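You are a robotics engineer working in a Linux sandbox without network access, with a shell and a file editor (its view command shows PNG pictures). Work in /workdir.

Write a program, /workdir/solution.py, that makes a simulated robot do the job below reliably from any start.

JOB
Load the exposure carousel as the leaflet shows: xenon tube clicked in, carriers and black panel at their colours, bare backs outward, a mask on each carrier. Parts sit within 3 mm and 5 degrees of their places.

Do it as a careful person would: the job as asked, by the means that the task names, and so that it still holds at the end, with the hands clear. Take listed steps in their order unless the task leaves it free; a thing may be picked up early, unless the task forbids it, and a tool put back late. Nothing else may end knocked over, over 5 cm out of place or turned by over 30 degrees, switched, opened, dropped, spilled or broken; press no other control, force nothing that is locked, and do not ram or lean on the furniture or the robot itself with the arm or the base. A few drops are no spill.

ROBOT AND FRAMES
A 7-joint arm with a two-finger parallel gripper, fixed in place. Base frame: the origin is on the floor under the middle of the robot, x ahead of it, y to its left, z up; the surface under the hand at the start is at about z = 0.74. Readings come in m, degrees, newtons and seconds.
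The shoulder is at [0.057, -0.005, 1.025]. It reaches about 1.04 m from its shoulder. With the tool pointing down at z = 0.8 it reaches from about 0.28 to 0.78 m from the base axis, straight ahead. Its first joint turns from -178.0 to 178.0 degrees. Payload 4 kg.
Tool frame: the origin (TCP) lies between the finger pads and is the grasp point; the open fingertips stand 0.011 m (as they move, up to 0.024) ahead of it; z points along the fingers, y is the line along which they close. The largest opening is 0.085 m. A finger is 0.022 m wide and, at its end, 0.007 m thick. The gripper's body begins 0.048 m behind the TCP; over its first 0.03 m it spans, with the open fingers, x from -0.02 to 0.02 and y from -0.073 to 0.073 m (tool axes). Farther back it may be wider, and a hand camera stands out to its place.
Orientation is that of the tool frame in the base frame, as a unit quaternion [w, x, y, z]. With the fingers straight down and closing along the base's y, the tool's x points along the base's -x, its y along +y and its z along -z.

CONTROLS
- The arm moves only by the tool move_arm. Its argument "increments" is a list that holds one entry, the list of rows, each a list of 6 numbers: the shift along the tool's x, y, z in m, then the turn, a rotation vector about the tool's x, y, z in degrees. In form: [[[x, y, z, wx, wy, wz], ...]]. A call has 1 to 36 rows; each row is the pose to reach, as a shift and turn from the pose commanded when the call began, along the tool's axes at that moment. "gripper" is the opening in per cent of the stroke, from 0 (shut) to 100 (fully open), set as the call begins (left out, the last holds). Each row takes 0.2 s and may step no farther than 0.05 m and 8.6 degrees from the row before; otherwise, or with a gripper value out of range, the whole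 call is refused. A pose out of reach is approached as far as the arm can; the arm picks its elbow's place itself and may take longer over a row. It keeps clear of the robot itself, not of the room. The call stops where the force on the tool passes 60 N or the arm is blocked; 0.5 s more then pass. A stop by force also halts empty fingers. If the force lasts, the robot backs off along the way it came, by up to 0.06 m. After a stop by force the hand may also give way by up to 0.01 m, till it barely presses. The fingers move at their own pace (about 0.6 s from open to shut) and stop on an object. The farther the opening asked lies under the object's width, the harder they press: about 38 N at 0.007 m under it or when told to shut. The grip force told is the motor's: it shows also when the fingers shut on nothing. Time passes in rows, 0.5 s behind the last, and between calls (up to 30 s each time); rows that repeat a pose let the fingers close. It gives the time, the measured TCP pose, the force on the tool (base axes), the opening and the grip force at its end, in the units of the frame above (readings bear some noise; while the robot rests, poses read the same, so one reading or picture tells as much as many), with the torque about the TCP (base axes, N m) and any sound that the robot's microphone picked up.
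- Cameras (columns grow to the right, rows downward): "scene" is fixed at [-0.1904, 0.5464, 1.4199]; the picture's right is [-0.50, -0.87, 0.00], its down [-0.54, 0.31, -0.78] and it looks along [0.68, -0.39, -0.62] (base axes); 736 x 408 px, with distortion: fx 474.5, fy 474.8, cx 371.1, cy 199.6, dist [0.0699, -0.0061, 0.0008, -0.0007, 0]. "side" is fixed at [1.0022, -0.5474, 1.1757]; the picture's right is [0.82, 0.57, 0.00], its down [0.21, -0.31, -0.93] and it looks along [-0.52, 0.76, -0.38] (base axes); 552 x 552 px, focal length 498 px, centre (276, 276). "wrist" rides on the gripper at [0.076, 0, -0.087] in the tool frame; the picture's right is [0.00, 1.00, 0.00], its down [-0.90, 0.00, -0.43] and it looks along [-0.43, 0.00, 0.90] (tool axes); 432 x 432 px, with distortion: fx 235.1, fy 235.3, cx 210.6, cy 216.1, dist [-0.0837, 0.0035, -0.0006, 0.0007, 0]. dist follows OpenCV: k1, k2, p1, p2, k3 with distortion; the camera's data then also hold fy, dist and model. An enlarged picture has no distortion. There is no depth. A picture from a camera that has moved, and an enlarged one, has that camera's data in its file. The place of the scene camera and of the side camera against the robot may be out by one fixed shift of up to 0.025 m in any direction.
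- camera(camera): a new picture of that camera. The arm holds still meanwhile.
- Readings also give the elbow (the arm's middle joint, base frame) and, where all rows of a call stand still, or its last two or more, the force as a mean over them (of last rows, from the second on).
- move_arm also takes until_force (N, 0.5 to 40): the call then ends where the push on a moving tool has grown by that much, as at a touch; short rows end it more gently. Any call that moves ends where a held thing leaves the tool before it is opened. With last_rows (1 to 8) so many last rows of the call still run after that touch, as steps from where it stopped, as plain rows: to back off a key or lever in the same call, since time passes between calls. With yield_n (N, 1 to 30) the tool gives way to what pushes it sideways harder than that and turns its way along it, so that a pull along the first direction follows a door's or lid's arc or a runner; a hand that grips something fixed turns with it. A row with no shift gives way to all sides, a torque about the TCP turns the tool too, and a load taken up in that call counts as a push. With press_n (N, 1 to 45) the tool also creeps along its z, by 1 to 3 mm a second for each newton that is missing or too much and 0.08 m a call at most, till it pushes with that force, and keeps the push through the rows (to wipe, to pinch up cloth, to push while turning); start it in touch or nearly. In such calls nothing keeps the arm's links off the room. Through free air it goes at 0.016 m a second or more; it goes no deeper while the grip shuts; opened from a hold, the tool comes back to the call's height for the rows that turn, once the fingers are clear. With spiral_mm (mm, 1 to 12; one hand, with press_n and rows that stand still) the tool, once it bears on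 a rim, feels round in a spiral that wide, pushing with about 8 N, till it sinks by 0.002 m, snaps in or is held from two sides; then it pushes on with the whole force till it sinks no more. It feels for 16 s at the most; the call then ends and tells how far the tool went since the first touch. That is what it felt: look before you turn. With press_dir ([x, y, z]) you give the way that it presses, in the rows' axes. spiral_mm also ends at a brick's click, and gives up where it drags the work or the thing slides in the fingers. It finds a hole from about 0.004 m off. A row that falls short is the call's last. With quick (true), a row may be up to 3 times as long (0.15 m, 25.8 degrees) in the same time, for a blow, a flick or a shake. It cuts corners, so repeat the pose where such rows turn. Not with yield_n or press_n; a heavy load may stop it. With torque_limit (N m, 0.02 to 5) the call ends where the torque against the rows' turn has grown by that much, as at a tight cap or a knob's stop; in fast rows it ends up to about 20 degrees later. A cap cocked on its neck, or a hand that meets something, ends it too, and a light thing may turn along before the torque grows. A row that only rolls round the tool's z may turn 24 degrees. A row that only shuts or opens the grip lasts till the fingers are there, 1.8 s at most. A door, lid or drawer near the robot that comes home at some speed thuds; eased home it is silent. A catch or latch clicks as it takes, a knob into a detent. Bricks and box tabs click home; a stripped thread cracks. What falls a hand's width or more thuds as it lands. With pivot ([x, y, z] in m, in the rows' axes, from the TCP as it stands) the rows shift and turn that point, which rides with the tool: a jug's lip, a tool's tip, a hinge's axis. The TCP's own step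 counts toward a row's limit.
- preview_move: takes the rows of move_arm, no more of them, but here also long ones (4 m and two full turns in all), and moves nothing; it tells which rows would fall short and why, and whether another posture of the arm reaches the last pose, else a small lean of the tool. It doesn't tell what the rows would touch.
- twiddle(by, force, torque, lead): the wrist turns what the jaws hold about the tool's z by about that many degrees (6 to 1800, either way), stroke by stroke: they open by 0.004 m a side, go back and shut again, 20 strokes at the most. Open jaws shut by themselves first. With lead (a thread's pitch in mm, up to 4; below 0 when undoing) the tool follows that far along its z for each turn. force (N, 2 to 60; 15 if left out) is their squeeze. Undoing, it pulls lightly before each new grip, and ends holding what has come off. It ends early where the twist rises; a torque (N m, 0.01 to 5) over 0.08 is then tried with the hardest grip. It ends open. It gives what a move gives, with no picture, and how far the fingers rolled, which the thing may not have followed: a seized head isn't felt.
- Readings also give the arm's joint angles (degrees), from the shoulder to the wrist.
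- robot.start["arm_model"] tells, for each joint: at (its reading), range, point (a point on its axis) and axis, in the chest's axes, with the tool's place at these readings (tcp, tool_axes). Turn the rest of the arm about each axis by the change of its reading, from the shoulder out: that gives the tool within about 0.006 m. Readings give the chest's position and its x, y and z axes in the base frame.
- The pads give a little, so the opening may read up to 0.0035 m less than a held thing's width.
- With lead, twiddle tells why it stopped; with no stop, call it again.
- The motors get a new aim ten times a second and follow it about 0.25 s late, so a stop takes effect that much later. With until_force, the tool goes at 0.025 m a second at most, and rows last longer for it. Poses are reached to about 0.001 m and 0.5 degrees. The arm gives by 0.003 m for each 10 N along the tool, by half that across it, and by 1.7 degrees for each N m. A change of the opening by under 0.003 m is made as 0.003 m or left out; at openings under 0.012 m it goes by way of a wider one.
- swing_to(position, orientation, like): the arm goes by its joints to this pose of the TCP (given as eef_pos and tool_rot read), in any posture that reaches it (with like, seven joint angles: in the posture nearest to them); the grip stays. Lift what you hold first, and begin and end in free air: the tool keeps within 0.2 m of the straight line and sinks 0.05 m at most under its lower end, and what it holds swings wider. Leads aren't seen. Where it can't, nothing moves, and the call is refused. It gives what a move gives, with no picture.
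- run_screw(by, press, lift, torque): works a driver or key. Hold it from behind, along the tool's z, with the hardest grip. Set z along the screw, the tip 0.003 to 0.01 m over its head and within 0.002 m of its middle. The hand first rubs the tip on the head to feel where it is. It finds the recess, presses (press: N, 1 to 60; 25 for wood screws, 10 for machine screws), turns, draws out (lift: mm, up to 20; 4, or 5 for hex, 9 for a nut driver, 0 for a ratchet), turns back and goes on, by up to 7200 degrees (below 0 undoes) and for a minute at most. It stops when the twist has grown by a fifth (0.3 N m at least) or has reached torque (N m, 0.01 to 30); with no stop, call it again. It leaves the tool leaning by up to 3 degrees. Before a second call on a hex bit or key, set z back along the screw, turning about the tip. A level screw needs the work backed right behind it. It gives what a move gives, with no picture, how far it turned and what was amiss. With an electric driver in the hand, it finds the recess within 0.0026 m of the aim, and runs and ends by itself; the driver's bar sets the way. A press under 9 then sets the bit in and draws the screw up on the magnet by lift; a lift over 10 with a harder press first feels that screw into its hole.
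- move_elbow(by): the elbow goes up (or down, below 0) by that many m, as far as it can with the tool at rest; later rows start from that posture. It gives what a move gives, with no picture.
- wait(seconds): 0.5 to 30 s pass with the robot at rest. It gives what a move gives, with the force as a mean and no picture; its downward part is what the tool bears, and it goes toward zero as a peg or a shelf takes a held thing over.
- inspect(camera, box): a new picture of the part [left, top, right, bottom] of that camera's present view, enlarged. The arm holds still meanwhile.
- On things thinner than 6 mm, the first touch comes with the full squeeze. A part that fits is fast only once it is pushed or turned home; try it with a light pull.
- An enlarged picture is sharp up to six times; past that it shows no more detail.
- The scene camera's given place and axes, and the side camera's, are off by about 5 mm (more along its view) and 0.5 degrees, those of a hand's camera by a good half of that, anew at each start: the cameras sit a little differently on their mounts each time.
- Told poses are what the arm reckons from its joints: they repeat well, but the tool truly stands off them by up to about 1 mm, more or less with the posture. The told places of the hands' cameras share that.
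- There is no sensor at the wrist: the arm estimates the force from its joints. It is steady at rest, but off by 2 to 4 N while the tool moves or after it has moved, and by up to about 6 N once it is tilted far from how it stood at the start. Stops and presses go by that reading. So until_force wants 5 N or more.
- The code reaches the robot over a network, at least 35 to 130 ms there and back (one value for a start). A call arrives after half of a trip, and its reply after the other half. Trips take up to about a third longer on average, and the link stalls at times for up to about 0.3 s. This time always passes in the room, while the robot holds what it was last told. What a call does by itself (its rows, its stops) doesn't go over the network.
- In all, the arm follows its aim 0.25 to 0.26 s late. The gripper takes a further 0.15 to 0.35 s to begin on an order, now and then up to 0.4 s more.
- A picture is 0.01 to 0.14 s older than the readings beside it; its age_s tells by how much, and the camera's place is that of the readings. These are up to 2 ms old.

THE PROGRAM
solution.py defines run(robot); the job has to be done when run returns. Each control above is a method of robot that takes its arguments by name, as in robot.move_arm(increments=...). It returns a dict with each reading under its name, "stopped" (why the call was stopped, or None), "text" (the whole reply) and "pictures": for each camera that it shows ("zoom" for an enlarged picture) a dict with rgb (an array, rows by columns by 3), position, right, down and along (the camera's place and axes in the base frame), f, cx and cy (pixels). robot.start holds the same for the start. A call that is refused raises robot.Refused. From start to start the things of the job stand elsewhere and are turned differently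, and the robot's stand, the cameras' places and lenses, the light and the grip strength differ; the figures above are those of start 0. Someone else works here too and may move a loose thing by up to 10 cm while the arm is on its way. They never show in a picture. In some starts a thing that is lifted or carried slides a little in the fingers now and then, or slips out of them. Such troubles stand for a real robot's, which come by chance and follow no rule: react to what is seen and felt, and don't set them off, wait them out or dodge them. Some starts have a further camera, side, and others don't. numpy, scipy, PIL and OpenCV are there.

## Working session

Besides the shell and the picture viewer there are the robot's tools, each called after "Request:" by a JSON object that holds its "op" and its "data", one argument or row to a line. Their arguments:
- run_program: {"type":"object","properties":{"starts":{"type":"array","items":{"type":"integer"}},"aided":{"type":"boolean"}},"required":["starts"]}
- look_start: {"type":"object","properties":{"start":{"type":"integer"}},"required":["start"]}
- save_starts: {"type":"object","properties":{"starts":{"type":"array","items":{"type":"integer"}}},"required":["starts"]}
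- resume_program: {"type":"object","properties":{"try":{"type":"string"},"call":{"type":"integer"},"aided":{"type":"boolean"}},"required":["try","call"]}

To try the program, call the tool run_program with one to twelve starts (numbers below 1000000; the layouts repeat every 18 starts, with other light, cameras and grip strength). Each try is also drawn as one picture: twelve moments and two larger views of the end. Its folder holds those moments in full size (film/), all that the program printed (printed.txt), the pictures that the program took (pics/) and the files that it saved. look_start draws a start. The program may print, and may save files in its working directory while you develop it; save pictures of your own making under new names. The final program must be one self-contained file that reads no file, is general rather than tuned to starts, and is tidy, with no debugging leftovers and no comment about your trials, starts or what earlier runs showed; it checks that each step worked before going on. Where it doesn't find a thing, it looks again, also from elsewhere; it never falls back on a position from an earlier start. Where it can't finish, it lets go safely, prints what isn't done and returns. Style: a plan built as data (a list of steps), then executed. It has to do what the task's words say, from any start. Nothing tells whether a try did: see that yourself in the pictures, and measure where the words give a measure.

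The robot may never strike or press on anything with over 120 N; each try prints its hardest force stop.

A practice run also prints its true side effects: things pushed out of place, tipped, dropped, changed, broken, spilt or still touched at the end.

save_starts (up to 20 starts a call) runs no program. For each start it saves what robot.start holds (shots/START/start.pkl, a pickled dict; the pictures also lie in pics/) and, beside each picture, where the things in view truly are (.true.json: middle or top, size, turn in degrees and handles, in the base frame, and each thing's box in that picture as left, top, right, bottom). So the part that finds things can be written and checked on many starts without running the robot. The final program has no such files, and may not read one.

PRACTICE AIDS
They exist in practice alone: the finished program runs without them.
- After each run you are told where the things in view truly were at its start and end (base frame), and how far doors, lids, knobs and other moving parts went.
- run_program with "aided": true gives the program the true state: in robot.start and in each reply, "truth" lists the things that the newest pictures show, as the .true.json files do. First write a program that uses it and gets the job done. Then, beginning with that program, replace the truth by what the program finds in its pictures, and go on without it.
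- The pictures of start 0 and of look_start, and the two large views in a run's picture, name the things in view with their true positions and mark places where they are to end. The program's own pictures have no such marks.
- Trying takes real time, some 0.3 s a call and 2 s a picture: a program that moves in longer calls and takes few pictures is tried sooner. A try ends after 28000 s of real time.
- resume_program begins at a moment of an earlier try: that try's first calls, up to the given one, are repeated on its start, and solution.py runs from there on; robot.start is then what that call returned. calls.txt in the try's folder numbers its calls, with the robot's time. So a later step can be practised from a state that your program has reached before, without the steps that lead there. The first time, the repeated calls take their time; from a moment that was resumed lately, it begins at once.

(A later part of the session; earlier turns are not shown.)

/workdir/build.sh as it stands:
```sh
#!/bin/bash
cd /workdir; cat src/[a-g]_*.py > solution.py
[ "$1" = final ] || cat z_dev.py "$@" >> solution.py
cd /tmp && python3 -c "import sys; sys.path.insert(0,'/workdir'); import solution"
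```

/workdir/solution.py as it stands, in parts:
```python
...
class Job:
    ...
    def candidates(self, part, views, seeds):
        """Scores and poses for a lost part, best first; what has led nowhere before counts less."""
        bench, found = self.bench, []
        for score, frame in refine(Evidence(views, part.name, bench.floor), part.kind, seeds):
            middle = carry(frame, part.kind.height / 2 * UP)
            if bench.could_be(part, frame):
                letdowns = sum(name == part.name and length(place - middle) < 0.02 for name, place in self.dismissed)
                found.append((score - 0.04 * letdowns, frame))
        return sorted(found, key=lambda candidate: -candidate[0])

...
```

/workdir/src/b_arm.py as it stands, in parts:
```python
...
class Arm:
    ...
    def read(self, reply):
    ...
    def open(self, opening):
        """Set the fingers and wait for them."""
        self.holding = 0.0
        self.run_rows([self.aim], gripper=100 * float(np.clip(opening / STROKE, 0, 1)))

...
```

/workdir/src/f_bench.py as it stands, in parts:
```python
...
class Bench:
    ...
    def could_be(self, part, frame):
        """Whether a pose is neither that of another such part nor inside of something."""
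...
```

```bash
cd /workdir && cat src/f_bench.py
```

```text
# ---------------------------------------------------------------- what is where, and how to move it

@dataclass
class Step:
    """One part goes to its seat."""
    part: str
    slot: str = None            # the colour of its slot; None is the centre
    seat: float = 0.0           # the height of its foot over the plate at the end
    mouth: float = 0.0          # and where it enters its guide
    done_with: Part = None

    def __str__(self):
        return f"{self.part} to the {self.slot} slot" if self.slot else f"{self.part} to the centre"


@dataclass(eq=False)
class Place:
    """A pose in which a part may be put down."""
    frame: np.ndarray
    cost: float = 0.0
    mouth: float = 0.0          # how far above it the part enters a guide
    guide: tuple = None         # outline and pose of what to aim by
    final: bool = False


@dataclass(eq=False)
class Grip:
    part: Part
    flip: np.ndarray            # the end of the part that counts as its top
    hold: np.ndarray            # the tool's pose in the frame of the part
    side: float
    opening: float
    cost: float

    @property
    def width(self):
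        return self.part.kind.width(self.side)


@dataclass(eq=False)
class Move:
    grip: Grip
    place: Place
    release: float              # how far above its place the part is let go
    cost: float


RELEASE_GAP = 0.007


def crowding(gap):
    """The cost of a small gap between the hand and other things."""
    return np.inf if gap < -0.003 else max(0.0, 0.006 - gap) * 1000 + 40 * (gap < 0.0008)


def slant(tool):
    return angle_between(tool[:3, 2], -UP)


def within(corners, points):
    """Which points lie over the area that the corners span."""
    area = cv2.convexHull(np.array(corners, np.float32)[:, :2] * 1000)
    return np.array([cv2.pointPolygonTest(area, tuple(point[:2] * 1000), False) >= 0 for point in points])


def headroom(things, body, places):
    """How high the TCP must be at each place for body (points about it) to clear the things, however it is turned."""
    spread = np.abs(on_plane(body))
    order = np.argsort(spread)
    under = np.minimum.accumulate(body[order[::-1], 2])[::-1]
    heights = np.full(len(places), CARRY_Z - under[0])
    for top in np.arange(things[:, 2].max(), CARRY_Z - BERTH, -0.004):
        gaps = cKDTree(things[things[:, 2] > top - 0.004, :2]).query(places[:, :2], distance_upper_bound=0.3)[0]
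        heights = np.maximum(heights, top + BERTH - np.interp(gaps - BERTH, spread[order], under, right=1.0))
    return heights


def pocket_outline(eye):
    return np.vstack([rectangle(SLOT_HALF[0] - inset, SLOT_HALF[1] - inset, SLOT_TOP, 12, 5) for inset in (0, 0.0025)])


def socket_outline(eye):
    return np.vstack([circle(radius, SOCKET_TOP, 30) for radius in (0.010, SOCKET_RADIUS)])


class Bench:
    """The carousel, the rack and the parts, and the moves that the arm can make among them."""

    def __init__(self, arm):
        self.arm = arm
        self.parts = [Part(name) for name in ("tube", *COLOURS, "cylinder", "cover", *["mask"] * len(HUES))]
        self.carousel = self.rack = None
        self.labels = []
        self.sure_ground = []

    def loose(self, name=None):
        return [part for part in self.parts if not part.placed and name in (None, part.name)]

    def lost(self, name):
        return [part for part in self.loose(name) if part.frame is None]

    def slot(self, colour):
        return self.carousel @ slot_frame(self.labels.index(colour))

    def pockets(self):
        return [self.rack @ shift(*place) for place in RACK_PLACES]

    def on_fixture(self, points, margin=0.0):
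        """Which points lie over the carousel or the rack."""
        return ((np.abs(on_plane(points - self.carousel[:3, 3])) < PLATE_RADIUS + margin)
                | (np.abs(carry(inverse(self.rack), points)[..., :2]) < np.array(RACK_HALF) + margin).all(axis=-1))

    def floor(self, points, margin, fixtures=PLATE):
        return TABLE_Z + fixtures * self.on_fixture(points, margin)

    def set_flat(self, kind, frame):
        """The pose flat on the floor that is nearest to the given one."""
        pivot = carry(frame, kind.pivot)
        axis = max(np.vstack([frame[:3, :3].T, -frame[:3, :3].T]), key=lambda axis: axis[2])
        hinge = unit(np.cross(axis, UP)) * np.radians(angle_between(axis, UP))
        flat = shift(*pivot) @ twist(np.r_[0, 0, 0, hinge]) @ shift(*-pivot) @ frame
        shell = carry(flat, kind.shell)
        return shift(z=(self.floor(shell, -0.004) - shell[:, 2]).max()) @ flat

    def could_be(self, part, frame):
        """Whether a pose is neither that of another such part nor inside of something."""
        middle = carry(frame, part.kind.height / 2 * UP)
        others = [other for other in self.parts if other.name == part.name and other.frame is not None]
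        local = carry(inverse(frame), self.obstacles(part))
        inside = (np.abs(local - part.kind.box[0].mean(axis=0)) < np.diff(part.kind.box[0], axis=0) / 2 - 0.003).all(axis=1)
        if part.kind.round:
            inside &= np.abs(np.abs(on_plane(local)) - 0.75 * part.kind.half[0]) < 0.15 * part.kind.half[0]
        return inside.sum() < 6 and all(length(other.middle() - middle) > 0.012 for other in others)

    def beat(self, first):
        """Spots from which to search the bench, the nearest to the first one first."""
        spots = lattice(0.66, 0.66, 0.23) + first
        ground = np.vstack([np.array(self.sure_ground) + 0.13 * heading(angle) for angle in range(0, 360, 45)])
        spots = spots[within(ground, spots) & (np.abs(on_plane(spots - self.arm.shoulder)) < 0.85)]
        return [first, *sorted(spots, key=lambda spot: length(spot - first))]

    def obstacles(self, but=None):
        disc = lattice(PLATE_RADIUS, PLATE_RADIUS, 0.007)
        holder, socket = box_shell(*SLOT_HALF, SLOT_TOP), round_shell(SOCKET_RADIUS, SOCKET_TOP)
        points = [carry(self.carousel, disc[np.linalg.norm(disc, axis=1) < PLATE_RADIUS]),
                  carry(self.carousel, round_shell(PLATE_RADIUS, 0)), carry(self.rack, lattice(*RACK_HALF, 0.007)),
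                  carry(self.carousel, socket), carry(self.rack @ shift(*RACK_TUBE), socket)]
        points += [carry(frame, holder) for frame in [*map(self.slot, COLOURS), *self.pockets()]]
        return np.vstack(points + [part.shell() for part in self.parts if part is not but and part.frame is not None])

    def seats(self, step):
        kind = KINDS[step.part]
        base = self.slot(step.slot) if step.slot else self.carousel
        guide = (carousel_outline, self.carousel)
        if kind is MASK:
            guide = (carrier_outline, next(part.frame for part in self.parts if part.name == step.slot))
        yaws = range(0, 360, 15) if kind.round else (0, 180) if kind is MASK else (0,)
        return [Place(base @ standing((0, 0, step.seat), yaw), 0, step.mouth - step.seat, guide, True) for yaw in yaws]

    def free_spots(self, part):
        """A few roomy spots on the bench, among places where things are known to have stood."""
        spots = lattice(0.45, 0.45, 0.02) + [*self.carousel[:2, 3], TABLE_Z]
        spots = spots[within(self.sure_ground, spots)]
        things = on_plane(self.obstacles(part)[::3])
        room = np.array([np.abs(things - spot).min() for spot in on_plane(spots)])
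        merit = np.minimum(room, 0.1) - 0.2 * np.abs(np.abs(on_plane(spots - self.arm.shoulder)) - 0.56)
        return [frame[:3, 3] for _, frame in distinct([shift(*spot) for spot in spots], merit, (0, 0, 0), 0.08)[:3]]

    def stands(self, part):
        """Places where a part can wait upright for a better grip."""
        if part.kind is TUBE:
            socket = self.rack @ shift(*RACK_TUBE)
            return [Place(socket @ turn("z", yaw), 25, SOCKET_TOP, (socket_outline, socket)) for yaw in range(0, 360, 15)]
        if part.kind is CARRIER:
            frames = [(pocket @ turn("z", yaw), SLOT_TOP, (pocket_outline, pocket)) for pocket in self.pockets() for yaw in (0, 180)]
        else:
            frames = [(standing(spot, yaw), 0.0, None) for spot in self.free_spots(part) for yaw in range(0, 360, 30)]
        return [Place(frame, 25, mouth, guide) for frame, mouth, guide in frames if self.has_room(part, frame, 0.004 if guide else 0.02)]

    def niches(self, part, step):
        """Poses in its guides, at any depth, in which a lost part may have come to rest."""
        places = [place for place in self.seats(step) + self.stands(part) if place.guide]
        places = places[::24 if part.kind.round else 1]
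        return [shift(z=height) @ place.frame for place in places for height in np.arange(0, place.mouth - 0.005, 0.012)]

    def at_seat(self, part, step):
        """Whether a part is known to be where the step is to put it."""
        ends = [(0, 0, 0), (0, 0, part.kind.height)] + [(0, 0.02, 0)] * (part.kind is CARRIER)
        seat = carry(self.seats(step)[0].frame, ends)
        return any(np.linalg.norm(carry(part.frame @ flip, ends) - seat, axis=1).max() < 0.004 for flip in part.kind.flips)

    def beds(self, part):
        """Places where a fallen part can be laid so that a slanted hand can stand it up."""
        kind, places = part.kind, []
        for spot, yaw, face in product(self.free_spots(part), range(0, 360, 30), (1, -1)):
            frame = standing(spot + kind.half[1] * UP, yaw) @ turn("x", 90 * face) @ shift(z=-kind.height / 2)
            strain = self.arm.strain(frame @ grip_frame(kind, 90 * face, -45))
            if np.isfinite(strain) and self.has_room(part, frame, 0.015):
                places.append(Place(frame, 55 + strain))
        return places

    def has_room(self, part, frame, margin):
        things = self.obstacles(part)
        local = carry(inverse(frame), things[things[:, 2] > carry(frame, part.kind.shell)[:, 2].min() + SLOT_TOP + 0.002]
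                      if self.on_fixture(frame[:3, 3]) else things)
        return not ((local > part.kind.box[0, 0] - margin) & (local < part.kind.box[0, 1] + margin)).all(axis=1).any()

    def route(self, part, body, start, end):
        """The TCP's corners for carrying a part low over known ground, round tall things where it can, else over."""
        ground = np.vstack([self.sure_ground, carry(self.carousel, round_shell(PLATE_RADIUS, 0)), start, end])
        stops = np.array(list(product(np.arange(-0.539, 0.9, 0.022), np.arange(-0.66, 0.66, 0.022), [0.0])))
        stops = carry(self.rack, stops)[:, :2]
        stops = stops[np.abs(on_plane(stops - start[:2])) + np.abs(on_plane(stops - end[:2])) < length((end - start)[:2]) + 0.14]
        stops = np.vstack([start[:2], end[:2], stops[within(ground, stops)]])
        low, cell = stops.min(axis=0), 0.004
        grid = np.stack(np.meshgrid(*[np.arange(a, b + 2 * cell, cell) for a, b in zip(low, stops.max(axis=0))], indexing="ij"), axis=-1)
        needed = headroom(self.obstacles(part), body, grid.reshape(-1, 2)).reshape(grid.shape[:2])
        lengths, heights = np.abs(on_plane(stops[:, None] - stops)), 0.0
        for share in np.linspace(0, 1, 50):
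            cells = np.rint((stops[:, None] + share * (stops - stops[:, None]) - low) / cell).astype(int)
            heights = np.maximum(heights, needed[cells[..., 0], cells[..., 1]])
        costs = np.where(lengths < 0.3, lengths * (1 + 60 * (heights - needed.min())) + 0.03, np.inf)
        toward_end, path = dijkstra(costs, indices=1, return_predecessors=True)[1], [0]
        while path[-1] != 1:
            path.append(toward_end[path[-1]])
        levels = np.r_[start[2], heights[path[:-1], path[1:]], end[2]]
        levels = np.minimum(np.maximum.accumulate(levels), np.maximum.accumulate(levels[::-1])[::-1])
        levels[-2] = max(levels[-2:])
        return np.array([(*stops[stop], level) for i, level in enumerate(levels[1:-1]) for stop in path[i:i + 2]])

    def grips(self, part):
        """The ways to take a part from where it is."""
        kind, things = part.kind, self.obstacles(part)
        things = things[np.abs(on_plane(things - part.middle())) < 0.3]
        for flip, side, tilt in product(kind.flips, kind.sides, np.arange(-120, 121, 7.5)):
            start = part.frame @ flip
            tool, width = start @ grip_frame(kind, side, tilt), kind.width(side)
            if slant(tool) > 62:
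                continue
            cost = kind.sides[side] + slant(tool) / 20 + abs(tilt) / 20 + self.arm.strain(tool)
            cost += max(self.arm.strain(shift(z=0.04) @ tool), self.arm.strain(tool @ shift(z=-0.04)))
            if not np.isfinite(cost):
                continue
            bite = PAD * abs(tool[2, 2]) + 0.011 * abs(tool[2, 0])
            options = []
            for back, gap in product((0.0, bite - 0.005, bite - 0.0026), (0.016, RELEASE_GAP)):
                eased = shift(z=back) @ tool
                room = min(clearance(eased, width + gap, things), lowest(eased, width) - TABLE_Z)
                options.append((crowding(room) + 700 * back + (gap < 0.01), back, gap))
                if room > 0.006:
                    break
            extra, back, gap = min(options)
            if np.isfinite(extra):
                yield Grip(part, flip, inverse(start) @ shift(z=back) @ tool, side, width + gap, cost + extra)

    def best_move(self, grips, places, best=None):
        """The cheapest pair of a grip and a place, unless the given move is cheaper."""
        least = min((place.cost for place in places), default=np.inf)
        things = {part: self.obstacles(part) for part in {grip.part for grip in grips}}
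        for grip, place in product(sorted(grips, key=lambda grip: grip.cost), places):
            limit = best.cost if best else np.inf
            if grip.cost + least >= limit:
                break
            tool = place.frame @ grip.hold
            if slant(tool) > 62:
                continue
            cost = grip.cost + place.cost + slant(tool) / 20 + self.arm.strain(shift(z=place.mouth + 0.015) @ tool)
            slides = place.final and grip.part.kind is MASK
            for release in np.arange(0.024, 0.075, 0.006) if slides else (0.0,):
                if cost + 150 * release >= limit:
                    break
                last = shift(z=release) @ tool
                room = min(clearance(last, grip.width + RELEASE_GAP, things[grip.part]), lowest(last, grip.width) - TABLE_Z)
                total = cost + 150 * release + crowding(room)
                if total < limit:
                    best, limit = Move(grip, place, release, total), total
        return best

    def next_move(self, step):
        """Straight to the seat if that goes well, else by way of a stand, or of a bed for a fallen part."""
        parts = [part for part in self.loose(step.part) if part.frame is not None]
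        if not parts:
            raise Trouble(f"the {step.part} is not in sight")
        grips = {part: list(self.grips(part)) for part in parts}
        move = self.best_move(sum(grips.values(), []), self.seats(step))
        for places, price in ((self.stands, 25), (self.beds, 55)):
            for part in parts:
                if not move or move.cost > price:
                    move = self.best_move(grips[part], places(part), move)
        if not move:
            raise Trouble(f"no grip gets at the {step.part}")
        return move
```

```bash
cd /workdir && sed -n 1,240p src/g_job.py
```

```text
# ---------------------------------------------------------------- the hand camera

class Camera:
    """Takes enlarged pictures of chosen points."""

    def __init__(self, robot, arm):
        self.robot, self.arm = robot, arm
        self.lens = robot.start["pictures"]["wrist"]
        self.size = self.lens["rgb"].shape[0]
        self.mount = np.eye(4)

    def pixels(self, tool, points):
        """Where points show in the whole picture, and how far off they are."""
        local = (carry(inverse(tool), points) - CAMERA_AT) @ CAMERA_AXES.T
        flat = np.clip(local[:, :2] / np.maximum(local[:, 2:], 1e-3), -1.3, 1.3)
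        bent = flat * (1 + self.lens["dist"][0] * np.sum(flat ** 2, axis=1, keepdims=True))
        return bent * self.lens["f"] + [self.lens["cx"], self.lens["cy"]], local[:, 2]

    def zoom(self, box):
        picture = self.robot.inspect(camera="wrist", box=[int(edge) for edge in box])["pictures"]["zoom"]
        return View(picture, self.mount, [(self.arm.tool, hand_boxes(self.arm.opening)[:-2])])

    def look(self, points, margin):
        pixels, depths = self.pixels(self.arm.tool, points)
        half = np.ptp(pixels, axis=0).max() / 2 + margin / max(depths.min(), 0.05) * self.lens["f"]
        half = np.clip(half, self.size / 12, self.size / 2)
        middle = np.clip((pixels.min(axis=0) + pixels.max(axis=0)) / 2, half, self.size - half)
        return self.zoom(np.r_[middle - half, middle + half])

    def pose_at(self, eye, yaw, tilt):
        """The tool's pose that brings the camera to eye, or as near to it as the arm safely can."""
        turned = pointing_down(yaw, tilt)
        return self.arm.raised(shift(*eye - turned[:3, :3] @ CAMERA_AT) @ turned, TRAVEL_Z)

    def look_from(self, eye, points, margin):
        """Bring the camera to eye, turned in the handiest way that shows the points, and look."""
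        def cost(tool):
            pixels = self.pixels(tool, points)[0] / self.size
            blind = np.mean(((pixels < 0.04) | (pixels > (0.96, 0.62))).any(axis=1))
            return (20 * blind + 60 * length(carry(tool, CAMERA_AT) - eye) + min(self.arm.strain(tool), 50)
                    + angle_between(tool[:3, 0], self.arm.tool[:3, 0]) / 90 + slant(tool) / 30)

        self.arm.travel(min((self.pose_at(eye, yaw, tilt) for yaw in range(0, 360, 20) for tilt in (0, 12, 24)), key=cost))
        return self.look(points, margin)

    def look_round(self, points, margin, first, offset, height):
        """Four pictures of the points, from four sides."""
        spot = points.mean(axis=0)
        azimuth = bearing(spot - self.arm.shoulder) + first
        return [self.look_from([*(spot + offset * heading(azimuth + side))[:2], TABLE_Z + height], points, margin)
                for side in (0, 90, 180, 270)]

    def overlook(self, azimuth, radius, height=0.5):
        """A wide picture from high above, that far out from the shoulder."""
        eye = [*(self.arm.shoulder + radius * heading(azimuth))[:2], TABLE_Z + height]
        self.arm.travel(self.pose_at(eye, azimuth, 25), TABLE_Z + 0.3)
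        return self.zoom(np.array([0.17, 0.0, 0.83, 0.66]) * self.size)


# ---------------------------------------------------------------- the job

CALIBRATION = [  # the camera's yaw, height, setback and sidestep, and the tool's tilt
    (-120, 0.27, 0.02, 0.0, 0), (-120, 0.38, 0.10, 0.05, 0), (-40, 0.27, -0.03, 0.0, 25), (-40, 0.26, 0.09, -0.04, 0),
    (40, 0.38, 0.03, 0.0, 10), (40, 0.26, 0.08, 0.04, 0), (120, 0.27, 0.02, 0.0, 0), (120, 0.30, 0.10, -0.05, 0)]
SURVEYS = [  # azimuth from the carousel and distance from the shoulder
    [(42, 0.38), (30, 0.50), (18, 0.36), (5, 0.50), (-8, 0.36), (-20, 0.52), (-31, 0.36), (-43, 0.48)],
    [(-55, 0.40), (-36, 0.56), (-20, 0.30), (-10, 0.58), (8, 0.30), (22, 0.58), (34, 0.30), (52, 0.48)]]
NUDGES = [[(0, 0)], [(0, 0), (0, 1.2), (0, -1.2)], [(1.5, 0), (-1.5, 0), (0, 2.2), (0, -2.2), (2.8, 0), (-2.8, 0)]]
SEARCH_RADIUS = 0.18
TRIES = 10


class Job:
    def __init__(self, robot):
        self.robot, self.arm = robot, Arm(robot)
        self.camera, self.bench = Camera(robot, self.arm), Bench(self.arm)
        self.held = None        # the pose of the held part in the tool's frame
        self.dismissed = []     # names and places of things that a close look did not bear out

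    # -------- getting to know the bench

    def find_carousel(self):
        scene = self.robot.start["pictures"]["scene"]
        aim = scene["position"] + scene["along"] * (TABLE_Z - scene["position"][2]) / scene["along"][2]
        for offset, radius in product((0, -22, 22, -44, 44, -66, 66), (0.42, 0.55)):
            view = self.camera.overlook(bearing(aim - self.arm.shoulder) + offset, radius)
            carousel = spot_carousel([view], TABLE_Z + PLATE)
            if carousel is not None and self.measure_carousel(carousel):
                return
        raise Trouble("the carousel is not in sight")

    def measure_carousel(self, carousel):
        """Look at it from all round; that also shows how the camera sits on the hand."""
        centre, views = carousel[:3, 3], []
        for yaw, height, setback, sidestep, tilt in CALIBRATION:
            yaw += bearing(centre - self.arm.shoulder)
            eye = centre + height * UP + setback * heading(yaw) + sidestep * heading(yaw + 90)
            self.arm.travel(self.camera.pose_at(eye, yaw, tilt))
            self.robot.wait(seconds=0.5)
            views.append(self.camera.look(carry(carousel, round_shell(PLATE_RADIUS, 0)), 0.01))
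        carousel, mount, agreed = calibrate(views, carousel)
        labels, mismatch = name_colours([colour_at(views, carry(carousel, label_points(i))) for i in range(7)])
        if agreed < 0.7 or mismatch > 0.6:
            return False
        self.bench.carousel, self.bench.labels, self.camera.mount = carousel, labels, mount
        return True

    def find_rack(self, views):
        """Find the rack by its coloured carriers; the black panel and the tube have the other places."""
        bench, level = self.bench, TABLE_Z + PLATE
        found = {name: seek_standing(Evidence(views, name), CARRIER, bench.carousel[:3, 3], 0.6, level)[:1] for name in HUES}
        found = {name: best[0][1] for name, best in found.items() if best and best[0][0] > 0.5}
        bench.rack = fit_rack(list(found.values()))
        if bench.rack is None:
            return False
        pockets = bench.pockets()
        for name, frame in found.items():
            gaps = [length(pocket[:3, 3] - frame[:3, 3]) for pocket in pockets]
            if min(gaps) < 0.015:
                bench.loose(name)[0].frame = pockets.pop(int(np.argmin(gaps)))
        black = Evidence(views, "black").match(HEAD_STENCIL, np.array(pockets))
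        bench.loose("black")[0].frame = pockets[black.argmax()]
        bench.loose("tube")[0].frame = bench.rack @ shift(*RACK_TUBE)
        bench.sure_ground += [*carry(bench.rack, lattice(*RACK_HALF, 1)), bench.carousel[:3, 3]]
        return True

    def take_stock(self):
        """Look the bench over, if need be from other places too, for the rack and the parts that stand about."""
        bench, views = self.bench, []
        azimuth = bearing(bench.carousel[:3, 3] - self.arm.shoulder)
        for survey in SURVEYS:
            views += [self.camera.overlook(azimuth + offset, radius) for offset, radius in survey]
            if bench.rack is not None or self.find_rack(views):
                for name in ("cylinder", "cover", "mask"):
                    self.find_standing(name, views)
            if all(part.frame is not None for part in bench.parts):
                return
        if bench.rack is None:
            raise Trouble("the rack is not in sight")

    def find_standing(self, name, views):
        bench, kind = self.bench, KINDS[name]
        for score, frame in seek_standing(Evidence(views, name), kind, bench.carousel[:3, 3], 0.55, TABLE_Z):
            middle = carry(frame, kind.height / 2 * UP)
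            taken = any(length(middle - part.middle()) < 0.025 for part in bench.parts if part.frame is not None)
            if bench.lost(name) and score > (0.35 if kind is CYLINDER else 0.5) and not (taken or bench.on_fixture(middle, 0.005)):
                bench.lost(name)[0].frame = frame
                bench.sure_ground.append(middle)

    def candidates(self, part, views, seeds):
        """Scores and poses for a lost part, best first. Lying flat counts for a pose, and having led nowhere against it."""
        bench, kind, evidence = self.bench, part.kind, Evidence(views, part.name, self.bench.floor)
        found = [(score, kind.rolled_level(frame)) for score, frame in refine(evidence, kind, seeds)]
        flat = np.array([bench.set_flat(kind, frame) for _, frame in found])
        flat, scores = climb(lambda frames: evidence.fits(kind, frames, 0.001), flat, kind.pivot, SLIDE / 4)
        ranked = []
        for score, frame in [*found, *zip(scores + 0.03, flat)]:
            middle = carry(frame, kind.height / 2 * UP)
            letdowns = sum(name == part.name and length(place - middle) < 0.02 for name, place in self.dismissed)
            ranked += [(score - 0.04 * letdowns, frame)] * bench.could_be(part, frame)
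        return sorted(ranked, key=lambda candidate: -candidate[0])

    def search(self, part, step):
        """Look for a lost part: first round where it was last, then farther and farther off."""
        bench, kind, best = self.bench, part.kind, (0.42, None)
        for spot in bench.beat(part.last if part.last is not None else bench.carousel[:3, 3] - PLATE * UP):
            views = self.camera.look_round(circle(SEARCH_RADIUS, TABLE_Z + 0.02, 12, spot)[:, :3], 0.0, 45, 0.10, 0.34)
            seeds = seek_fallen(Evidence(views, part.name, bench.floor), kind, spot, SEARCH_RADIUS)
            found = self.candidates(part, views, seeds + bench.niches(part, step))
            leads = distinct([frame for _, frame in found], np.array([score for score, _ in found]), kind.height / 2 * UP, 0.05)
            for _, lead in [lead for lead in leads[:3] if lead[0] > 0.42]:
                close = self.camera.look_round(carry(lead, kind.shell), 0.025, 0, 0.13, 0.28)
                near = [frame for _, frame in found if length(frame[:3, 3] - lead[:3, 3]) < 0.07]
                best = max([best] + self.candidates(part, close + views[::2], near * 3)[:1], key=lambda candidate: candidate[0])
                if best[0] > 0.56:
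                    break
            if best[0] > 0.56:
                break
        part.frame = best[1]

    # -------- taking a part

    def approach(self, grip, height):
        """The grip's pose drawn back along the fingers until the hand is that high over the part."""
        tool = grip.part.frame @ grip.hold
        return tool @ shift(z=(grip.part.shell()[:, 2].max() + height - lowest(tool, grip.width)) / tool[2, 2])

    def examine(self, grip):
        """Measure the part from close by, with the hand already turned for the grip."""
        arm, part, kind = self.arm, grip.part, grip.part.kind
        level, views = inverse(part.frame) @ shift(*part.middle()), []
        if part.upright():
            outline, search = kind.outline, ways(0.009, 0.009, yaw=23 if kind is COVER else 0 if kind.round else 10)
        else:
            outline, search = kind.contour, ways(0.005, 0.005, yaw=4, about=level)
        for over in (True, False):
            tool, shell = self.approach(grip, 0.018), part.shell()
            if over:
                tool = shift(*0.7 * (part.middle() - carry(tool, CAMERA_AT))[:2]) @ tool
            arm.travel(arm.raised(tool, TRAVEL_Z if over else 0))
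            views.append(self.camera.look(shell[shell[:, 2] > shell[:, 2].max() - 0.04], 0.015 if over else 0.008))
            frame, support = fit_edges(views, outline, part.frame, search, ways(z=0.0005, about=level))
            if support > 0.3:
                part.frame = frame
        if min(support, fit_edges(views[1:], outline, part.frame, ways(0.002, 0.002, about=level))[1]) <= 0.3:
            raise Astray("it is not where it was seen")

    def pick(self, grip):
        arm, tool, above = self.arm, grip.part.frame @ grip.hold, self.approach(grip, 0.004)
        arm.open(grip.opening)
        arm.line(above)
        arm.settle(above)
        if not arm.line(tool, 0.005, until_force=8) and arm.tool[2, 3] > tool[2, 3] + 0.003:
            arm.line(above)
            raise Astray("something is in the way of the fingers")
        arm.settle(tool)
        if not arm.close_on(grip.width):
            arm.open(grip.opening)
            arm.line(above)
            raise Astray("the fingers did not close on it")
        self.held, arm.sounds = inverse(grip.hold), ""

    # -------- setting it down

    def bring(self, part, tool):
        """Carry the held part to a pose of the tool, no higher than the things on the way call for."""
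        arm, tool = self.arm, self.arm.raised(tool, 0)
        turned = arm.turning(tool)[0]
        body = np.vstack([hand_points(arm.opening), carry(self.held, part.kind.shell)])
        body = np.vstack([body @ turned(share).T for share in np.linspace(0, 1, 7)])
        corners = self.bench.route(part, body, arm.aim[:3, 3], tool[:3, 3])
        arm.rise(corners[0, 2])
        corners[0] = arm.aim[:3, 3]
        if not (arm.thread(corners, tool) and arm.line(tool, 0.02)):
            raise Trouble("the arm did not get there with it")

    def measure_hold(self, grip, views):
        """Find how the part sits in the fingers, taking it to have slid no more than the views call for."""
        kind, fits = grip.part.kind, []
```

```bash
cd /workdir && sed -n 240,460p src/g_job.py; cat z_dev.py x_hook.py x_drops.py
```

```text
        kind, fits = grip.part.kind, []
        pads, quarter = standing((0, 0, kind.height - kind.depth + PAD), grip.side), kind.depth / 4
        for doubt, drop, x, z, pitch in ((0.0, 0, 0.0015, 0, 0), (0.06, 0, 0.0015, 0.01, 0), (0.08, 3 * quarter, 0.0015, quarter, 0),
                                         (0.12, 0, 0.006, 0.01, 5), (0.14, 3 * quarter, 0.006, quarter, 5)):
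            frame, support = fit_edges(views, kind.outline, self.arm.tool @ self.held @ shift(z=-drop),
                                       ways(x=x, z=z, pitch=pitch, about=pads),
                                       ways(y=0.001, z=0.0005 * (not z), roll=0.5, pitch=0.5 * (not pitch), yaw=1, about=pads))
            fits.append((support - doubt, frame))
        support, frame = max(fits, key=lambda fit: fit[0])
        if support > 0.35:
            self.held = inverse(self.arm.tool) @ frame

    def take_aim(self, move):
        """Look at the held part and at its guide. Returns the pose to go for."""
        arm, place, kind = self.arm, move.place, move.grip.part.kind
        shell = carry(arm.tool @ self.held, kind.shell)
        mouth = carry(shift(z=place.mouth) @ place.frame, kind.shell[kind.shell[:, 2] < 0.001])
        views = [self.camera.look(shell, 0.008),
                 self.camera.look(np.vstack([shell[shell[:, 2] < shell[:, 2].min() + 0.005], mouth]), 0.012)]
        self.measure_hold(move.grip, views)
        if place.guide is None:
            return place.frame
        outline, base = place.guide
        views[1].blockers.append((arm.tool @ self.held, kind.box))
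        seen, support = fit_edges(views[1:], outline, base, ways(0.003, 0.003, yaw=2 * (kind is MASK)))
        return seen @ inverse(base) @ place.frame if support > 0.35 else place.frame

    def lower(self, goal, height, step, force=7):
        """Lower the held part to that height over goal, or until it touches. Returns the height it got to."""
        arm = self.arm
        arm.line(shift(z=height + goal[2, 3] - (arm.aim @ self.held)[2, 3]) @ arm.aim, step, until_force=force)
        return (arm.tool @ self.held)[2, 3] - goal[2, 3]

    def enter(self, goal, move):
        """Try to get the part into its guide and down. If it does not go, draw it out again."""
        arm, mouth = self.arm, move.place.mouth
        entry = shift(z=mouth + 0.004) @ goal @ inverse(self.held)
        if not (arm.line(shift(z=0.005) @ entry, 0.005, until_force=8) and arm.line(entry, 0.005, until_force=8)):
            arm.line(shift(z=0.005) @ arm.aim)
            return False
        arm.settle(entry, self.held[:3, 3])
        height = self.lower(goal, max(mouth - 0.016, -0.003), 0.002)
        for force in (7, 14):
            if move.release + 0.004 < height < mouth - 0.006:
                height = self.lower(goal, move.release or -0.003, 0.003, force)
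        if height < move.release + 0.004 or not move.place.guide:
            return True
        arm.line(entry, 0.01)
        return False

    def put(self, move):
        """Carry the held part to its place, set it in and let go."""
        arm, place, part = self.arm, move.place, move.grip.part
        watch = shift(z=place.mouth + 0.025) @ place.frame @ inverse(self.held)
        if part.kind is MASK and place.final:
            watch = shift(*-0.05 * heading(bearing(watch[:3, 0]))) @ watch
        self.bring(part, watch)
        for nudges in NUDGES:
            goal = self.take_aim(move)
            if any(self.enter(goal @ shift(x / 1000, y / 1000), move) for x, y in nudges):
                break
            arm.line(arm.raised(watch, 0))
        else:
            raise Trouble("it does not go into its guide")
        if part.kind is TUBE and place.final:
            self.click_in(goal)
        arm.open(move.grip.width + RELEASE_GAP)
        part.frame, self.held = goal, None
        arm.rise(TRAVEL_Z)

    def click_in(self, goal):
        """Push the tube home: first by the grip, then with shut fingers on its cap."""
        arm = self.arm

        def clicked():
            return "snap" in arm.sounds or "click" in arm.sounds

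        for force in (14, 22):
            if not clicked():
                self.lower(goal, -0.012, 0.001, force)
        if clicked():
            return
        cap = goal[:3, 3] + TUBE.height * UP
        press = shift(*cap + (fingertip(0) + 0.005) * UP) @ pointing_down(bearing(arm.tool[:3, 0]))
        arm.open(2 * TUBE.half[0] + RELEASE_GAP)
        arm.rise(press[2, 3] + 0.01)
        arm.line(press)
        arm.open(0)
        arm.settle(press)
        arm.line(shift(z=-0.025) @ arm.aim, 0.001, until_force=32)
        for force in (38, 45):
            if not clicked():
                arm.run_rows([arm.aim] * 6, press_n=force)
        arm.rise(press[2, 3] + 0.01)
        if not clicked():
            raise Trouble("the tube did not click")

    def sits_right(self, part):
        """Look, from a second side if need be, whether the part is at its seat."""
        kind, seat = part.kind, part.frame
        outward = bearing(seat[:3, 3] - self.bench.carousel[:3, 3]) if not kind.round else bearing(self.arm.tool[:3, 0])
        for sidestep in (0, 50):
            eye = seat[:3, 3] + 0.07 * heading(outward + sidestep)
            view = self.camera.look_from([*eye[:2], TABLE_Z + 0.28], part.shell(), 0.008)
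            frame, support = fit_edges([view], kind.outline, seat, ways(0.003, 0.003, yaw=23 * (kind is COVER)), ways(z=0.0005))
            if support > 0.3 and length(frame[:3, 3] - seat[:3, 3]) < 0.003:
                return True
        return False

    # -------- the steps

    def put_back(self, grip):
        """Empty the hand: a part that is still held goes to a stand, or else is lowered until it touches."""
        arm, part = self.arm, grip.part
        try:
            move = arm.holding and self.bench.best_move([grip], self.bench.stands(part))
            if move:
                self.put(move)
        except Trouble:
            part.lose(arm.tool[:3, 3])
        try:
            if arm.holding:
                spot = self.bench.free_spots(part)[0]
                part.lose(spot)
                self.bring(part, shift(*spot + 0.15 * UP) @ pose(arm.tool[:3, :3]))
                arm.line(shift(z=-0.16) @ arm.aim, 0.004, until_force=7)
        except Trouble:
            part.lose(arm.tool[:3, 3])
        if arm.holding or arm.squeeze > 3:
            arm.open(arm.opening + RELEASE_GAP)
        self.held = None
        arm.rise(TRAVEL_Z)

    def make(self, move):
        """Make one move. After a mishap the hand is emptied, and the part counts as lost unless it was put down."""
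        part = move.grip.part
        part.frame = part.frame @ move.grip.flip
        try:
            self.arm.open(STROKE)
            self.examine(move.grip)
            self.pick(move.grip)
            self.put(move)
            if move.place.final and not self.sits_right(part):
                raise Astray("it is not at its seat")
            return move.place.final
        except Trouble as trouble:
            print(f"The {part.name}: {trouble}; looking again.")
            if isinstance(trouble, Astray):
                self.dismissed.append((part.name, part.middle()))
                part.lose(part.middle())
            elif isinstance(trouble, Slipped):
                part.lose(self.arm.tool[:3, 3])
            self.put_back(move.grip)
            return False

    def perform(self, step):
        """Bring one part to its seat; after a mishap, look again and go on from what is there."""
        bench = self.bench
        for _ in range(TRIES):
            for part in bench.lost(step.part):
                self.search(part, step)
                if part.frame is not None and part.kind is not TUBE and bench.at_seat(part, step):
                    part.placed, step.done_with = True, part
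                    return
            move = bench.next_move(step)
            if self.make(move):
                move.grip.part.placed, step.done_with = True, move.grip.part
                return
        raise Trouble("too many tries")

    def execute(self, plan):
        """Work through the open steps. One that fails gets another go after the others of its kind."""
        queue, stuck = [step for step in plan if not step.done_with], 0
        while queue:
            step = queue.pop(0)
            try:
                self.perform(step)
                stuck = 0
            except Trouble:
                peers = sum(KINDS[other.part] is KINDS[step.part] for other in queue)
                stuck += 1
                if stuck > peers:
                    raise
                queue.insert(peers, step)

    def review(self, plan):
        """Check the topmost parts once more, and open the steps again that have come undone."""
        for step in plan:
            if step.part in ("cover", "black", "mask") and not self.sits_right(step.done_with):
                step.done_with.lose(step.done_with.middle())
                step.done_with = None


def make_plan(bench):
    """The leaflet's steps; the slots are filled from the far side toward the rack, which keeps the way clear."""
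    def nearness(colour):
        return -length(bench.slot(colour)[:3, 3] - bench.rack[:3, 3])

    return [Step("tube", mouth=SOCKET_TOP),
            Step("cylinder", mouth=RING_TOP),
            Step("cover", seat=CYLINDER.height - COVER.height / 2, mouth=CYLINDER.height),
            *[Step(colour, colour, mouth=SLOT_TOP) for colour in sorted(COLOURS, key=nearness)],
            *[Step("mask", colour, seat=SLOT_TOP, mouth=CARRIER.height) for colour in HUES]]


def run(robot):
    job, plan = Job(robot), []
    try:
        job.find_carousel()
        job.take_stock()
        plan = make_plan(job.bench)
        job.execute(plan)
        job.review(plan)
        job.execute(plan)
        print("The carousel is loaded.")
    except (Trouble, robot.Refused) as trouble:
        left = "; ".join(str(step) for step in plan if not step.done_with)
        print(f"Stopped: {trouble}. Not done: {left or 'the loading'}.")
    job.arm.rise(TRAVEL_Z + 0.08)


import json, time, functools, traceback
LOG=open('log.txt','w')
def desc(T): return None if T is None else ((T[:3,3]*1000).round(1).tolist(), Rotation.from_matrix(T[:3,:3]).as_euler('xyz',True).round(1).tolist())
def log(*a):
    print(*[np.round(x,4).tolist() if isinstance(x,np.ndarray) else (round(float(x),4) if isinstance(x,float) else x) for x in a],file=LOG,flush=True)
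TAG=[]; ST={}
class Rec:
    def __init__(s,r): s.r=r; s.start=r.start; s.Refused=r.Refused; s.n=0; s.truth=r.start.get('truth'); s.f=open('rec.jsonl','w'); json.dump(s.truth,open('truth0.json','w'))
    def __getattr__(s,name):
        def call(**kw):
            t=time.time(); s.n+=1
            try: rep=getattr(s.r,name)(**kw)
            except s.Refused as e: log('REFUSED',s.n,name,str(e)[:400]); s.n-=1; raise
            if rep.get('truth'): s.truth=rep['truth']
            extra={k:v for k,v in rep.items() if k not in('text','truth','pictures','chest position','chest axes','elbow')}
            J=ST.get('job'); state=None
            if name=='inspect' and J: state=dict(tool=J.arm.tool,opening=J.arm.opening,held=J.held,mount=J.camera.mount,car=J.bench.carousel,rack=J.bench.rack,labels=J.bench.labels,ground=J.bench.sure_ground,parts=[(p.name,p.frame,p.placed) for p in J.bench.parts])
            s.f.write(json.dumps(dict(n=s.n,name=name,tag='/'.join(TAG),kw=kw if name!='move_arm' else None,rep=extra,state=state,truth=rep.get('truth') if name=='inspect' else None),default=lambda o:np.asarray(o).tolist())+'\n'); s.f.flush()
            if name!='inspect':
                odd={k:(v[:60] if isinstance(v,str) else v) for k,v in extra.items() if k not in('time','eef_pos','tool_rot','wrist_force','moment','grip_width','gripper_force','joint angles','mean force',"joints allow a turn about the tool's z of") and v is not None and not k.startswith('stopped in')}
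                log('    ',s.n,name[:5],len(kw.get('increments',[[]])[0]),{k:round(v,1) for k,v in kw.items() if k not in('increments','position','orientation','like')} or '',rep.get('time'),rep.get('eef_pos'),rep.get('wrist_force'),rep.get('grip_width'),rep.get('gripper_force'),[round(j) for j in rep.get('joint angles',[])],odd or '')
            return rep
        return call
def truth_of(part):
    T=ST['rec'].truth
    if not T or part.frame is None: return ''
    key={'mask':'cover mask','cover':'filter cover','cylinder':'filter cyl','tube':'xenon'}.get(part.name,part.name)
    T=[t for t in T if t['name'].startswith(key)]
    if not T: return 'unseen'
    t=min(T,key=lambda t:length(np.array(t['centre'])-part.middle()))
    return 'TRUE-EST %s yaw %s/%.1f tilt %s'%(((np.array(t['centre'])-part.middle())*1000).round(1).tolist(),t['yaw'],bearing(part.frame[:3,0]),'%s/%.0f'%(t['tilt'],angle_between(part.frame[:3,2],UP)))
def trace(cls,name,before=None,after=None):
    f=getattr(cls,name)
    @functools.wraps(f)
    def g(self,*a,**k):
        TAG.append(name if name!='perform' else str(a[0]).replace(' to the ','>').replace(' slot','')); t=time.process_time()
        try:
            if before: log(name,ST['rec'].n,*before(self,*a,**k))
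            r=f(self,*a,**k)
            if after: log(name,ST['rec'].n,'->',*after(self,r,*a,**k),'cpu %.1f'%(time.process_time()-t))
            return r
        except Trouble as e:
            if not getattr(e,'told',0): log('!!',ST['rec'].n,'/'.join(TAG),e); e.told=1
            raise
        finally: TAG.pop()
    setattr(cls,name,g)
trace(Job,'perform',before=lambda J,s:['=====',s])
trace(Job,'measure_carousel',after=lambda J,r,c:[r,desc(J.bench.carousel),desc(J.camera.mount)])
trace(Job,'take_stock',after=lambda J,r,*a,**k:[[(p.name,None) for p in J.bench.loose() if p.frame is None],[(p.name,desc(p.frame)) for p in J.bench.loose() if p.frame is not None and not p.upright()]])
trace(Bench,'next_move',after=lambda B,m,s:['cost %.1f+%.1f'%(m.grip.cost,m.cost-m.grip.cost),'side',m.grip.side,'tilt %.0f'%slant(m.grip.hold),'slant %.0f/%.0f'%(slant(m.grip.part.frame@m.grip.flip@m.grip.hold),slant(m.place.frame@m.grip.hold)),'open',m.grip.opening,'rel',m.release,'final' if m.place.final else ('STAGE',desc(m.place.frame)),'from',desc(m.grip.part.frame)[0]])
trace(Job,'examine',after=lambda J,r,g:[truth_of(g.part)])
trace(Job,'search',after=lambda J,r,p,s:[p.name,desc(p.frame),truth_of(p)])
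trace(Job,'candidates',after=lambda J,r,p,v,s:[len(v),[(round(float(a),2),[int(x) for x in 1000*carry(f,p.kind.height/2*UP)],int(angle_between(f[:3,2],UP))) for a,f in r[:3]]])
trace(Job,'review')
for n in ('pick','put','take_aim','put_back','click_in','measure_hold'): trace(Job,n)
trace(Job,'enter',after=lambda J,r,*a:[r])
trace(Job,'lower',after=lambda J,r,*a:[r])
trace(Job,'sits_right',after=lambda J,r,p:[r,truth_of(p)])
_fit=fit_edges
def fit_edges(views,outline,frame,*a,**k):
    f,s=_fit(views,outline,frame,*a,**k); log('  fit',ST['rec'].n,TAG[-1],round(s,2),*desc(inverse(frame)@f)); return f,s
_init=Job.__init__
def _i(self,robot): _init(self,robot); ST['job']=self
Job.__init__=_i
_run=run
def run(robot):
    ST['rec']=Rec(robot)
    try: _run(ST['rec'])
    except Exception: log('CRASH',traceback.format_exc()); raise

DROP={'at':None}
_rr=Arm.run_rows
def _run_rows(self,poses,**o):
    if self.holding and DROP['at'] is not None and not o:
        prev=self.aim
        for i,p in enumerate(poses):
            DROP['at']-=length(p[:3,3]-prev[:3,3]); prev=p
            if DROP['at']<0:
                DROP['at']=None; log('FORCED DROP',desc(p)[0])
                if i>1: _rr(self,poses[:i-1])
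                return _rr(self,poses[max(i-1,0):i+3],gripper=100*(self.opening+0.005)/STROKE)
    return _rr(self,poses,**o)
Arm.run_rows=_run_rows

CHANCE={'tube':0.6,'cylinder':0.5,'cover':0.5,'mask':0.5}
_pick=Job.pick
def _p(self,grip):
    DROP['at']=None; _pick(self,grip)
    if 'rng' not in ST: ST['rng']=np.random.default_rng(int(abs(self.bench.carousel[0,3])*1e6))
    if not getattr(grip.part,'dropped',0) and ST['rng'].random()<CHANCE.get(grip.part.name,0.6): DROP['at']=ST['rng'].uniform(0.04,0.26)
    grip.part.dropped=1
Job.pick=_p
_aim=Job.take_aim
def _a(self,m): DROP['at']=None; return _aim(self,m)
Job.take_aim=_a
_beat=Bench.beat
Bench.beat=lambda self,f:_beat(self,f)[:3]
_ex=Job.execute
def _e(self,plan):
    while True:
        try: return _ex(self,plan)
        except Trouble as e:
            bad=next(s for s in plan if not s.done_with); log('GIVE UP',bad,e); print('GIVE UP',bad,e)
            plan[:]=[s for s in plan if s is not bad and not (s.part=='mask' and s.slot==bad.part) and not (s.part=='cover' and bad.part=='cylinder')]
Job.execute=_e
```

```bash
cd /workdir && cp -r src old/src_ctx6 && python3 - <<'E'
import re
p='src/g_job.py'; s=open(p).read()
s=s.replace("""            ranked += [(score - 0.04 * letdowns, frame)] * bench.could_be(part, frame)
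""","""            if bench.could_be(part, frame):
                ranked.append((score - 0.04 * letdowns, frame))
""")
open(p,'w').write(s)
E
./build.sh; cat t24.py t22.py show.py dev.py lg.sh; ls runs
```

```text
from t21 import *
def cases(pat):
    for run in sorted(glob.glob(pat)):
        for g in rings(run):
            P=g['pics']; name=g['name']
            if len(P)<8: continue
            st=P[0][2]['state']; known=[carry(np.array(q[1]),(0,0,KINDS[q[0]].height/2)) for q in st['parts'] if q[0]==name and q[1] is not None]
            T=[x for n,f,r in P[:8] for x in (r['truth'] or []) if x['name'].startswith(KEY.get(name,name)) and all(length(np.array(x['centre'])-k)>0.012 for k in known)]
            yield run,name,P,st,(T[-1] if T else None)
if __name__=='__main__':
  which=sys.argv[1].split(','); sel=sys.argv[3].split(',') if len(sys.argv)>3 else None
  for run,name,P,st,t in cases(sys.argv[2]):
    if not(name in which or 'carrier' in which and name in COLOURS) or sel and str(P[0][0]) not in sel: continue
    t0=time.time(); J=jobfrom(st); B=J.bench; k=KINDS[name]; part=B.lost(name)[0]
    V=[stateview(f,r)[0] for n,f,r in P[:8]]; spot=np.mean([v.eye for v in V[:4]],axis=0); spot[2]=TABLE_Z
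    step=Step(name,name if k is CARRIER else None,mouth=SLOT_TOP); mid=lambda f:carry(f,k.height/2*UP)
    C=J.candidates(part,V[:4],seek_fallen(Evidence(V[:4],name,B.floor),k,spot,0.18)+(B.niches(part,step) if k is not MASK else []))
    near=[f for s,f in C if length(f[:3,3]-C[0][1][:3,3])<0.07]
    C2=J.candidates(part,V[4:]+V[:4:2],near*2)
    def d(C):
        C=distinct([f for s,f in C],np.array([s for s,f in C]),k.box[0]*(0,1,1),0.012)
        return ' '.join('%.0f(d%.0f t%.0f)'%(100*s,1000*length(mid(f)-t['centre']) if t else -1,angle_between(f[:3,2],UP)) for s,f in C[:2])
    print(run[5:8],run[14:],P[0][0],name[:3],'T%s'%(t and t['tilt']),d(C),'|',d(C2),'%.0fs'%(time.time()-t0),flush=True)
from show import *
def at(run,n,s=1):
    P=[p for p in pics('runs/'+run) if p[0]<=n]; return jobfrom(P[-1][3]['state'],s)
if __name__=='__main__':
    J=at('012_start1',500); B=J.bench
    p=B.loose('orange')[0]; print(desc(p.frame)); G=list(B.grips(p))
    print([(g.side,round(slant(g.hold)),round(g.cost)) for g in G])
    st=Step('orange','orange',mouth=SLOT_TOP)
    S_=B.stands(p); print(len(S_))
    things=B.obstacles(p)
    for g in G:
        if slant(g.hold)>62: continue
        row=[]
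        for pl in B.seats(st)+S_:
            tool=pl.frame@g.hold; row.append('%.0f/%.0f'%(J.arm.strain(shift(z=pl.mouth+.015)@tool),1000*clearance(tool,g.width+RELEASE_GAP,things)))
        print(g.side,round(slant(g.hold)),*row)
    J=at('012_start1',430); B=J.bench; p=B.loose('red')[0]; print(desc(p.frame),[(g.side,round(slant(g.hold)),round(g.cost)) for g in B.grips(p)])
from dev import *
def stateview(f,r):
    st=r['state']; p=json.load(open(f[:-4]+'.json')); p['rgb']=cv2.imread(f)[...,::-1].copy()
    tool=np.array(st['tool'])
    return View(p,np.array(st['mount']),[(tool,hand_boxes(st['opening'])[:-2])]), st
def draw(im,v,outline,frame,col):
    e=outline(carry(inverse(frame),v.eye)); P=carry(frame,e[:,:3]); ok=v.shows(P)
    for q,o in zip(v.project(P),ok):
        if o: cv2.circle(im,(int(q[0]*16),int(q[1]*16)),20,col,-1,cv2.LINE_AA,4)
def byn(run): return {n:(t,f,r) for n,t,f,r in pics(run)}
class _R: pass
def jobfrom(st,s=0):
    r=_R(); r.start=load(s); J=Job(r); B=J.bench
    B.carousel,B.rack,B.labels=np.array(st['car']),np.array(st['rack']),st['labels']; J.camera.mount=np.array(st['mount'])
    for p,(n,f,pl) in zip(B.parts,st['parts']): p.frame=None if f is None else np.array(f); p.placed=pl
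    B.sure_ground=[np.array(g) for g in st['ground']] if 'ground' in st else [*carry(B.rack,lattice(*RACK_HALF,1)),B.carousel[:3,3]]+[p.middle() for p in B.parts if p.frame is not None]
    return J
import glob, json, time, sys, pickle
exec(''.join(open(f).read() for f in sorted(glob.glob('/workdir/src/[a-c]_*.py')+glob.glob('/workdir/src/[d-z]_*.py'))))
from tools import *; from recs import *
np.set_printoptions(precision=3,suppress=True,linewidth=170)
def toolpose(rep):
    w,x,y,z=rep['tool_rot']; return pose(Rotation.from_quat([x,y,z,w]).as_matrix(),rep['eef_pos'])
def loadview(f,mount,opening=STROKE):
    p=json.load(open(f[:-4]+'.json')); p['rgb']=cv2.imread(f)[...,::-1].copy()
    cam=pose(np.array([p['right'],p['down'],p['along']]).T,p['position'])
    tool=cam@inverse(pose(np.array([[0,1,0],[-0.9026,0,-0.4305],[-0.4305,0,0.9026]]).T,CAMERA_AT))
    return View(p,mount,[(tool,hand_boxes(opening)[:-2])])
def survey(s,run='007'):
    d=f'runs/{run}_start{s}'; c=np.load(d+'/calib.npz')
    return [loadview(f,c['mount']) for n,t,f,r in pics(d) if t=='survey'], c['car'], json.load(open(d+'/truth0.json'))
def tframe(t): return standing((*t['centre'][:2],t['foot_top_z'][0]),t['yaw'])
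S=[0,1,2,3,5,6,7,9,11,13]
def desc(T): return (T[:3,3]*1000).round(1).tolist(), Rotation.from_matrix(T[:3,:3]).as_euler('xyz',True).round(1).tolist()
#!/bin/bash
# mishaps and what followed
awk '/^!!|^FORCED|^GIVE|^REFUSED|^CRASH/{on=1} /^perform/{on=0; p=$0} on&&/^(!!|FORCED|GIVE|REFUSED|CRASH|search|candidates|next_move|examine|sits_right|enter)/{print}' $1/log.txt | sed 's/ cpu .*//; s/, / /g; s/TRUE-EST/T/; s/it slipped out of the fingers/slip/' | cut -c1-${2:-170}
002_start4
003_start4
004_start4
005_start22
005_start4
005_start40
006_start4
007_start0
007_start1
007_start11
007_start13
007_start2
007_start3
007_start5
007_start6
007_start7
007_start9
008_start0
008_start1
008_start2
008_start3
009_start0
009_start1
009_start2
009_start3
010_start10
010_start5
010_start6
010_start7
010_start8
010_start9
011_start0
011_start2
011_start3
011_start4
011_start5
011_start6
012_start1
012_start6
012_start7
012_start9
```

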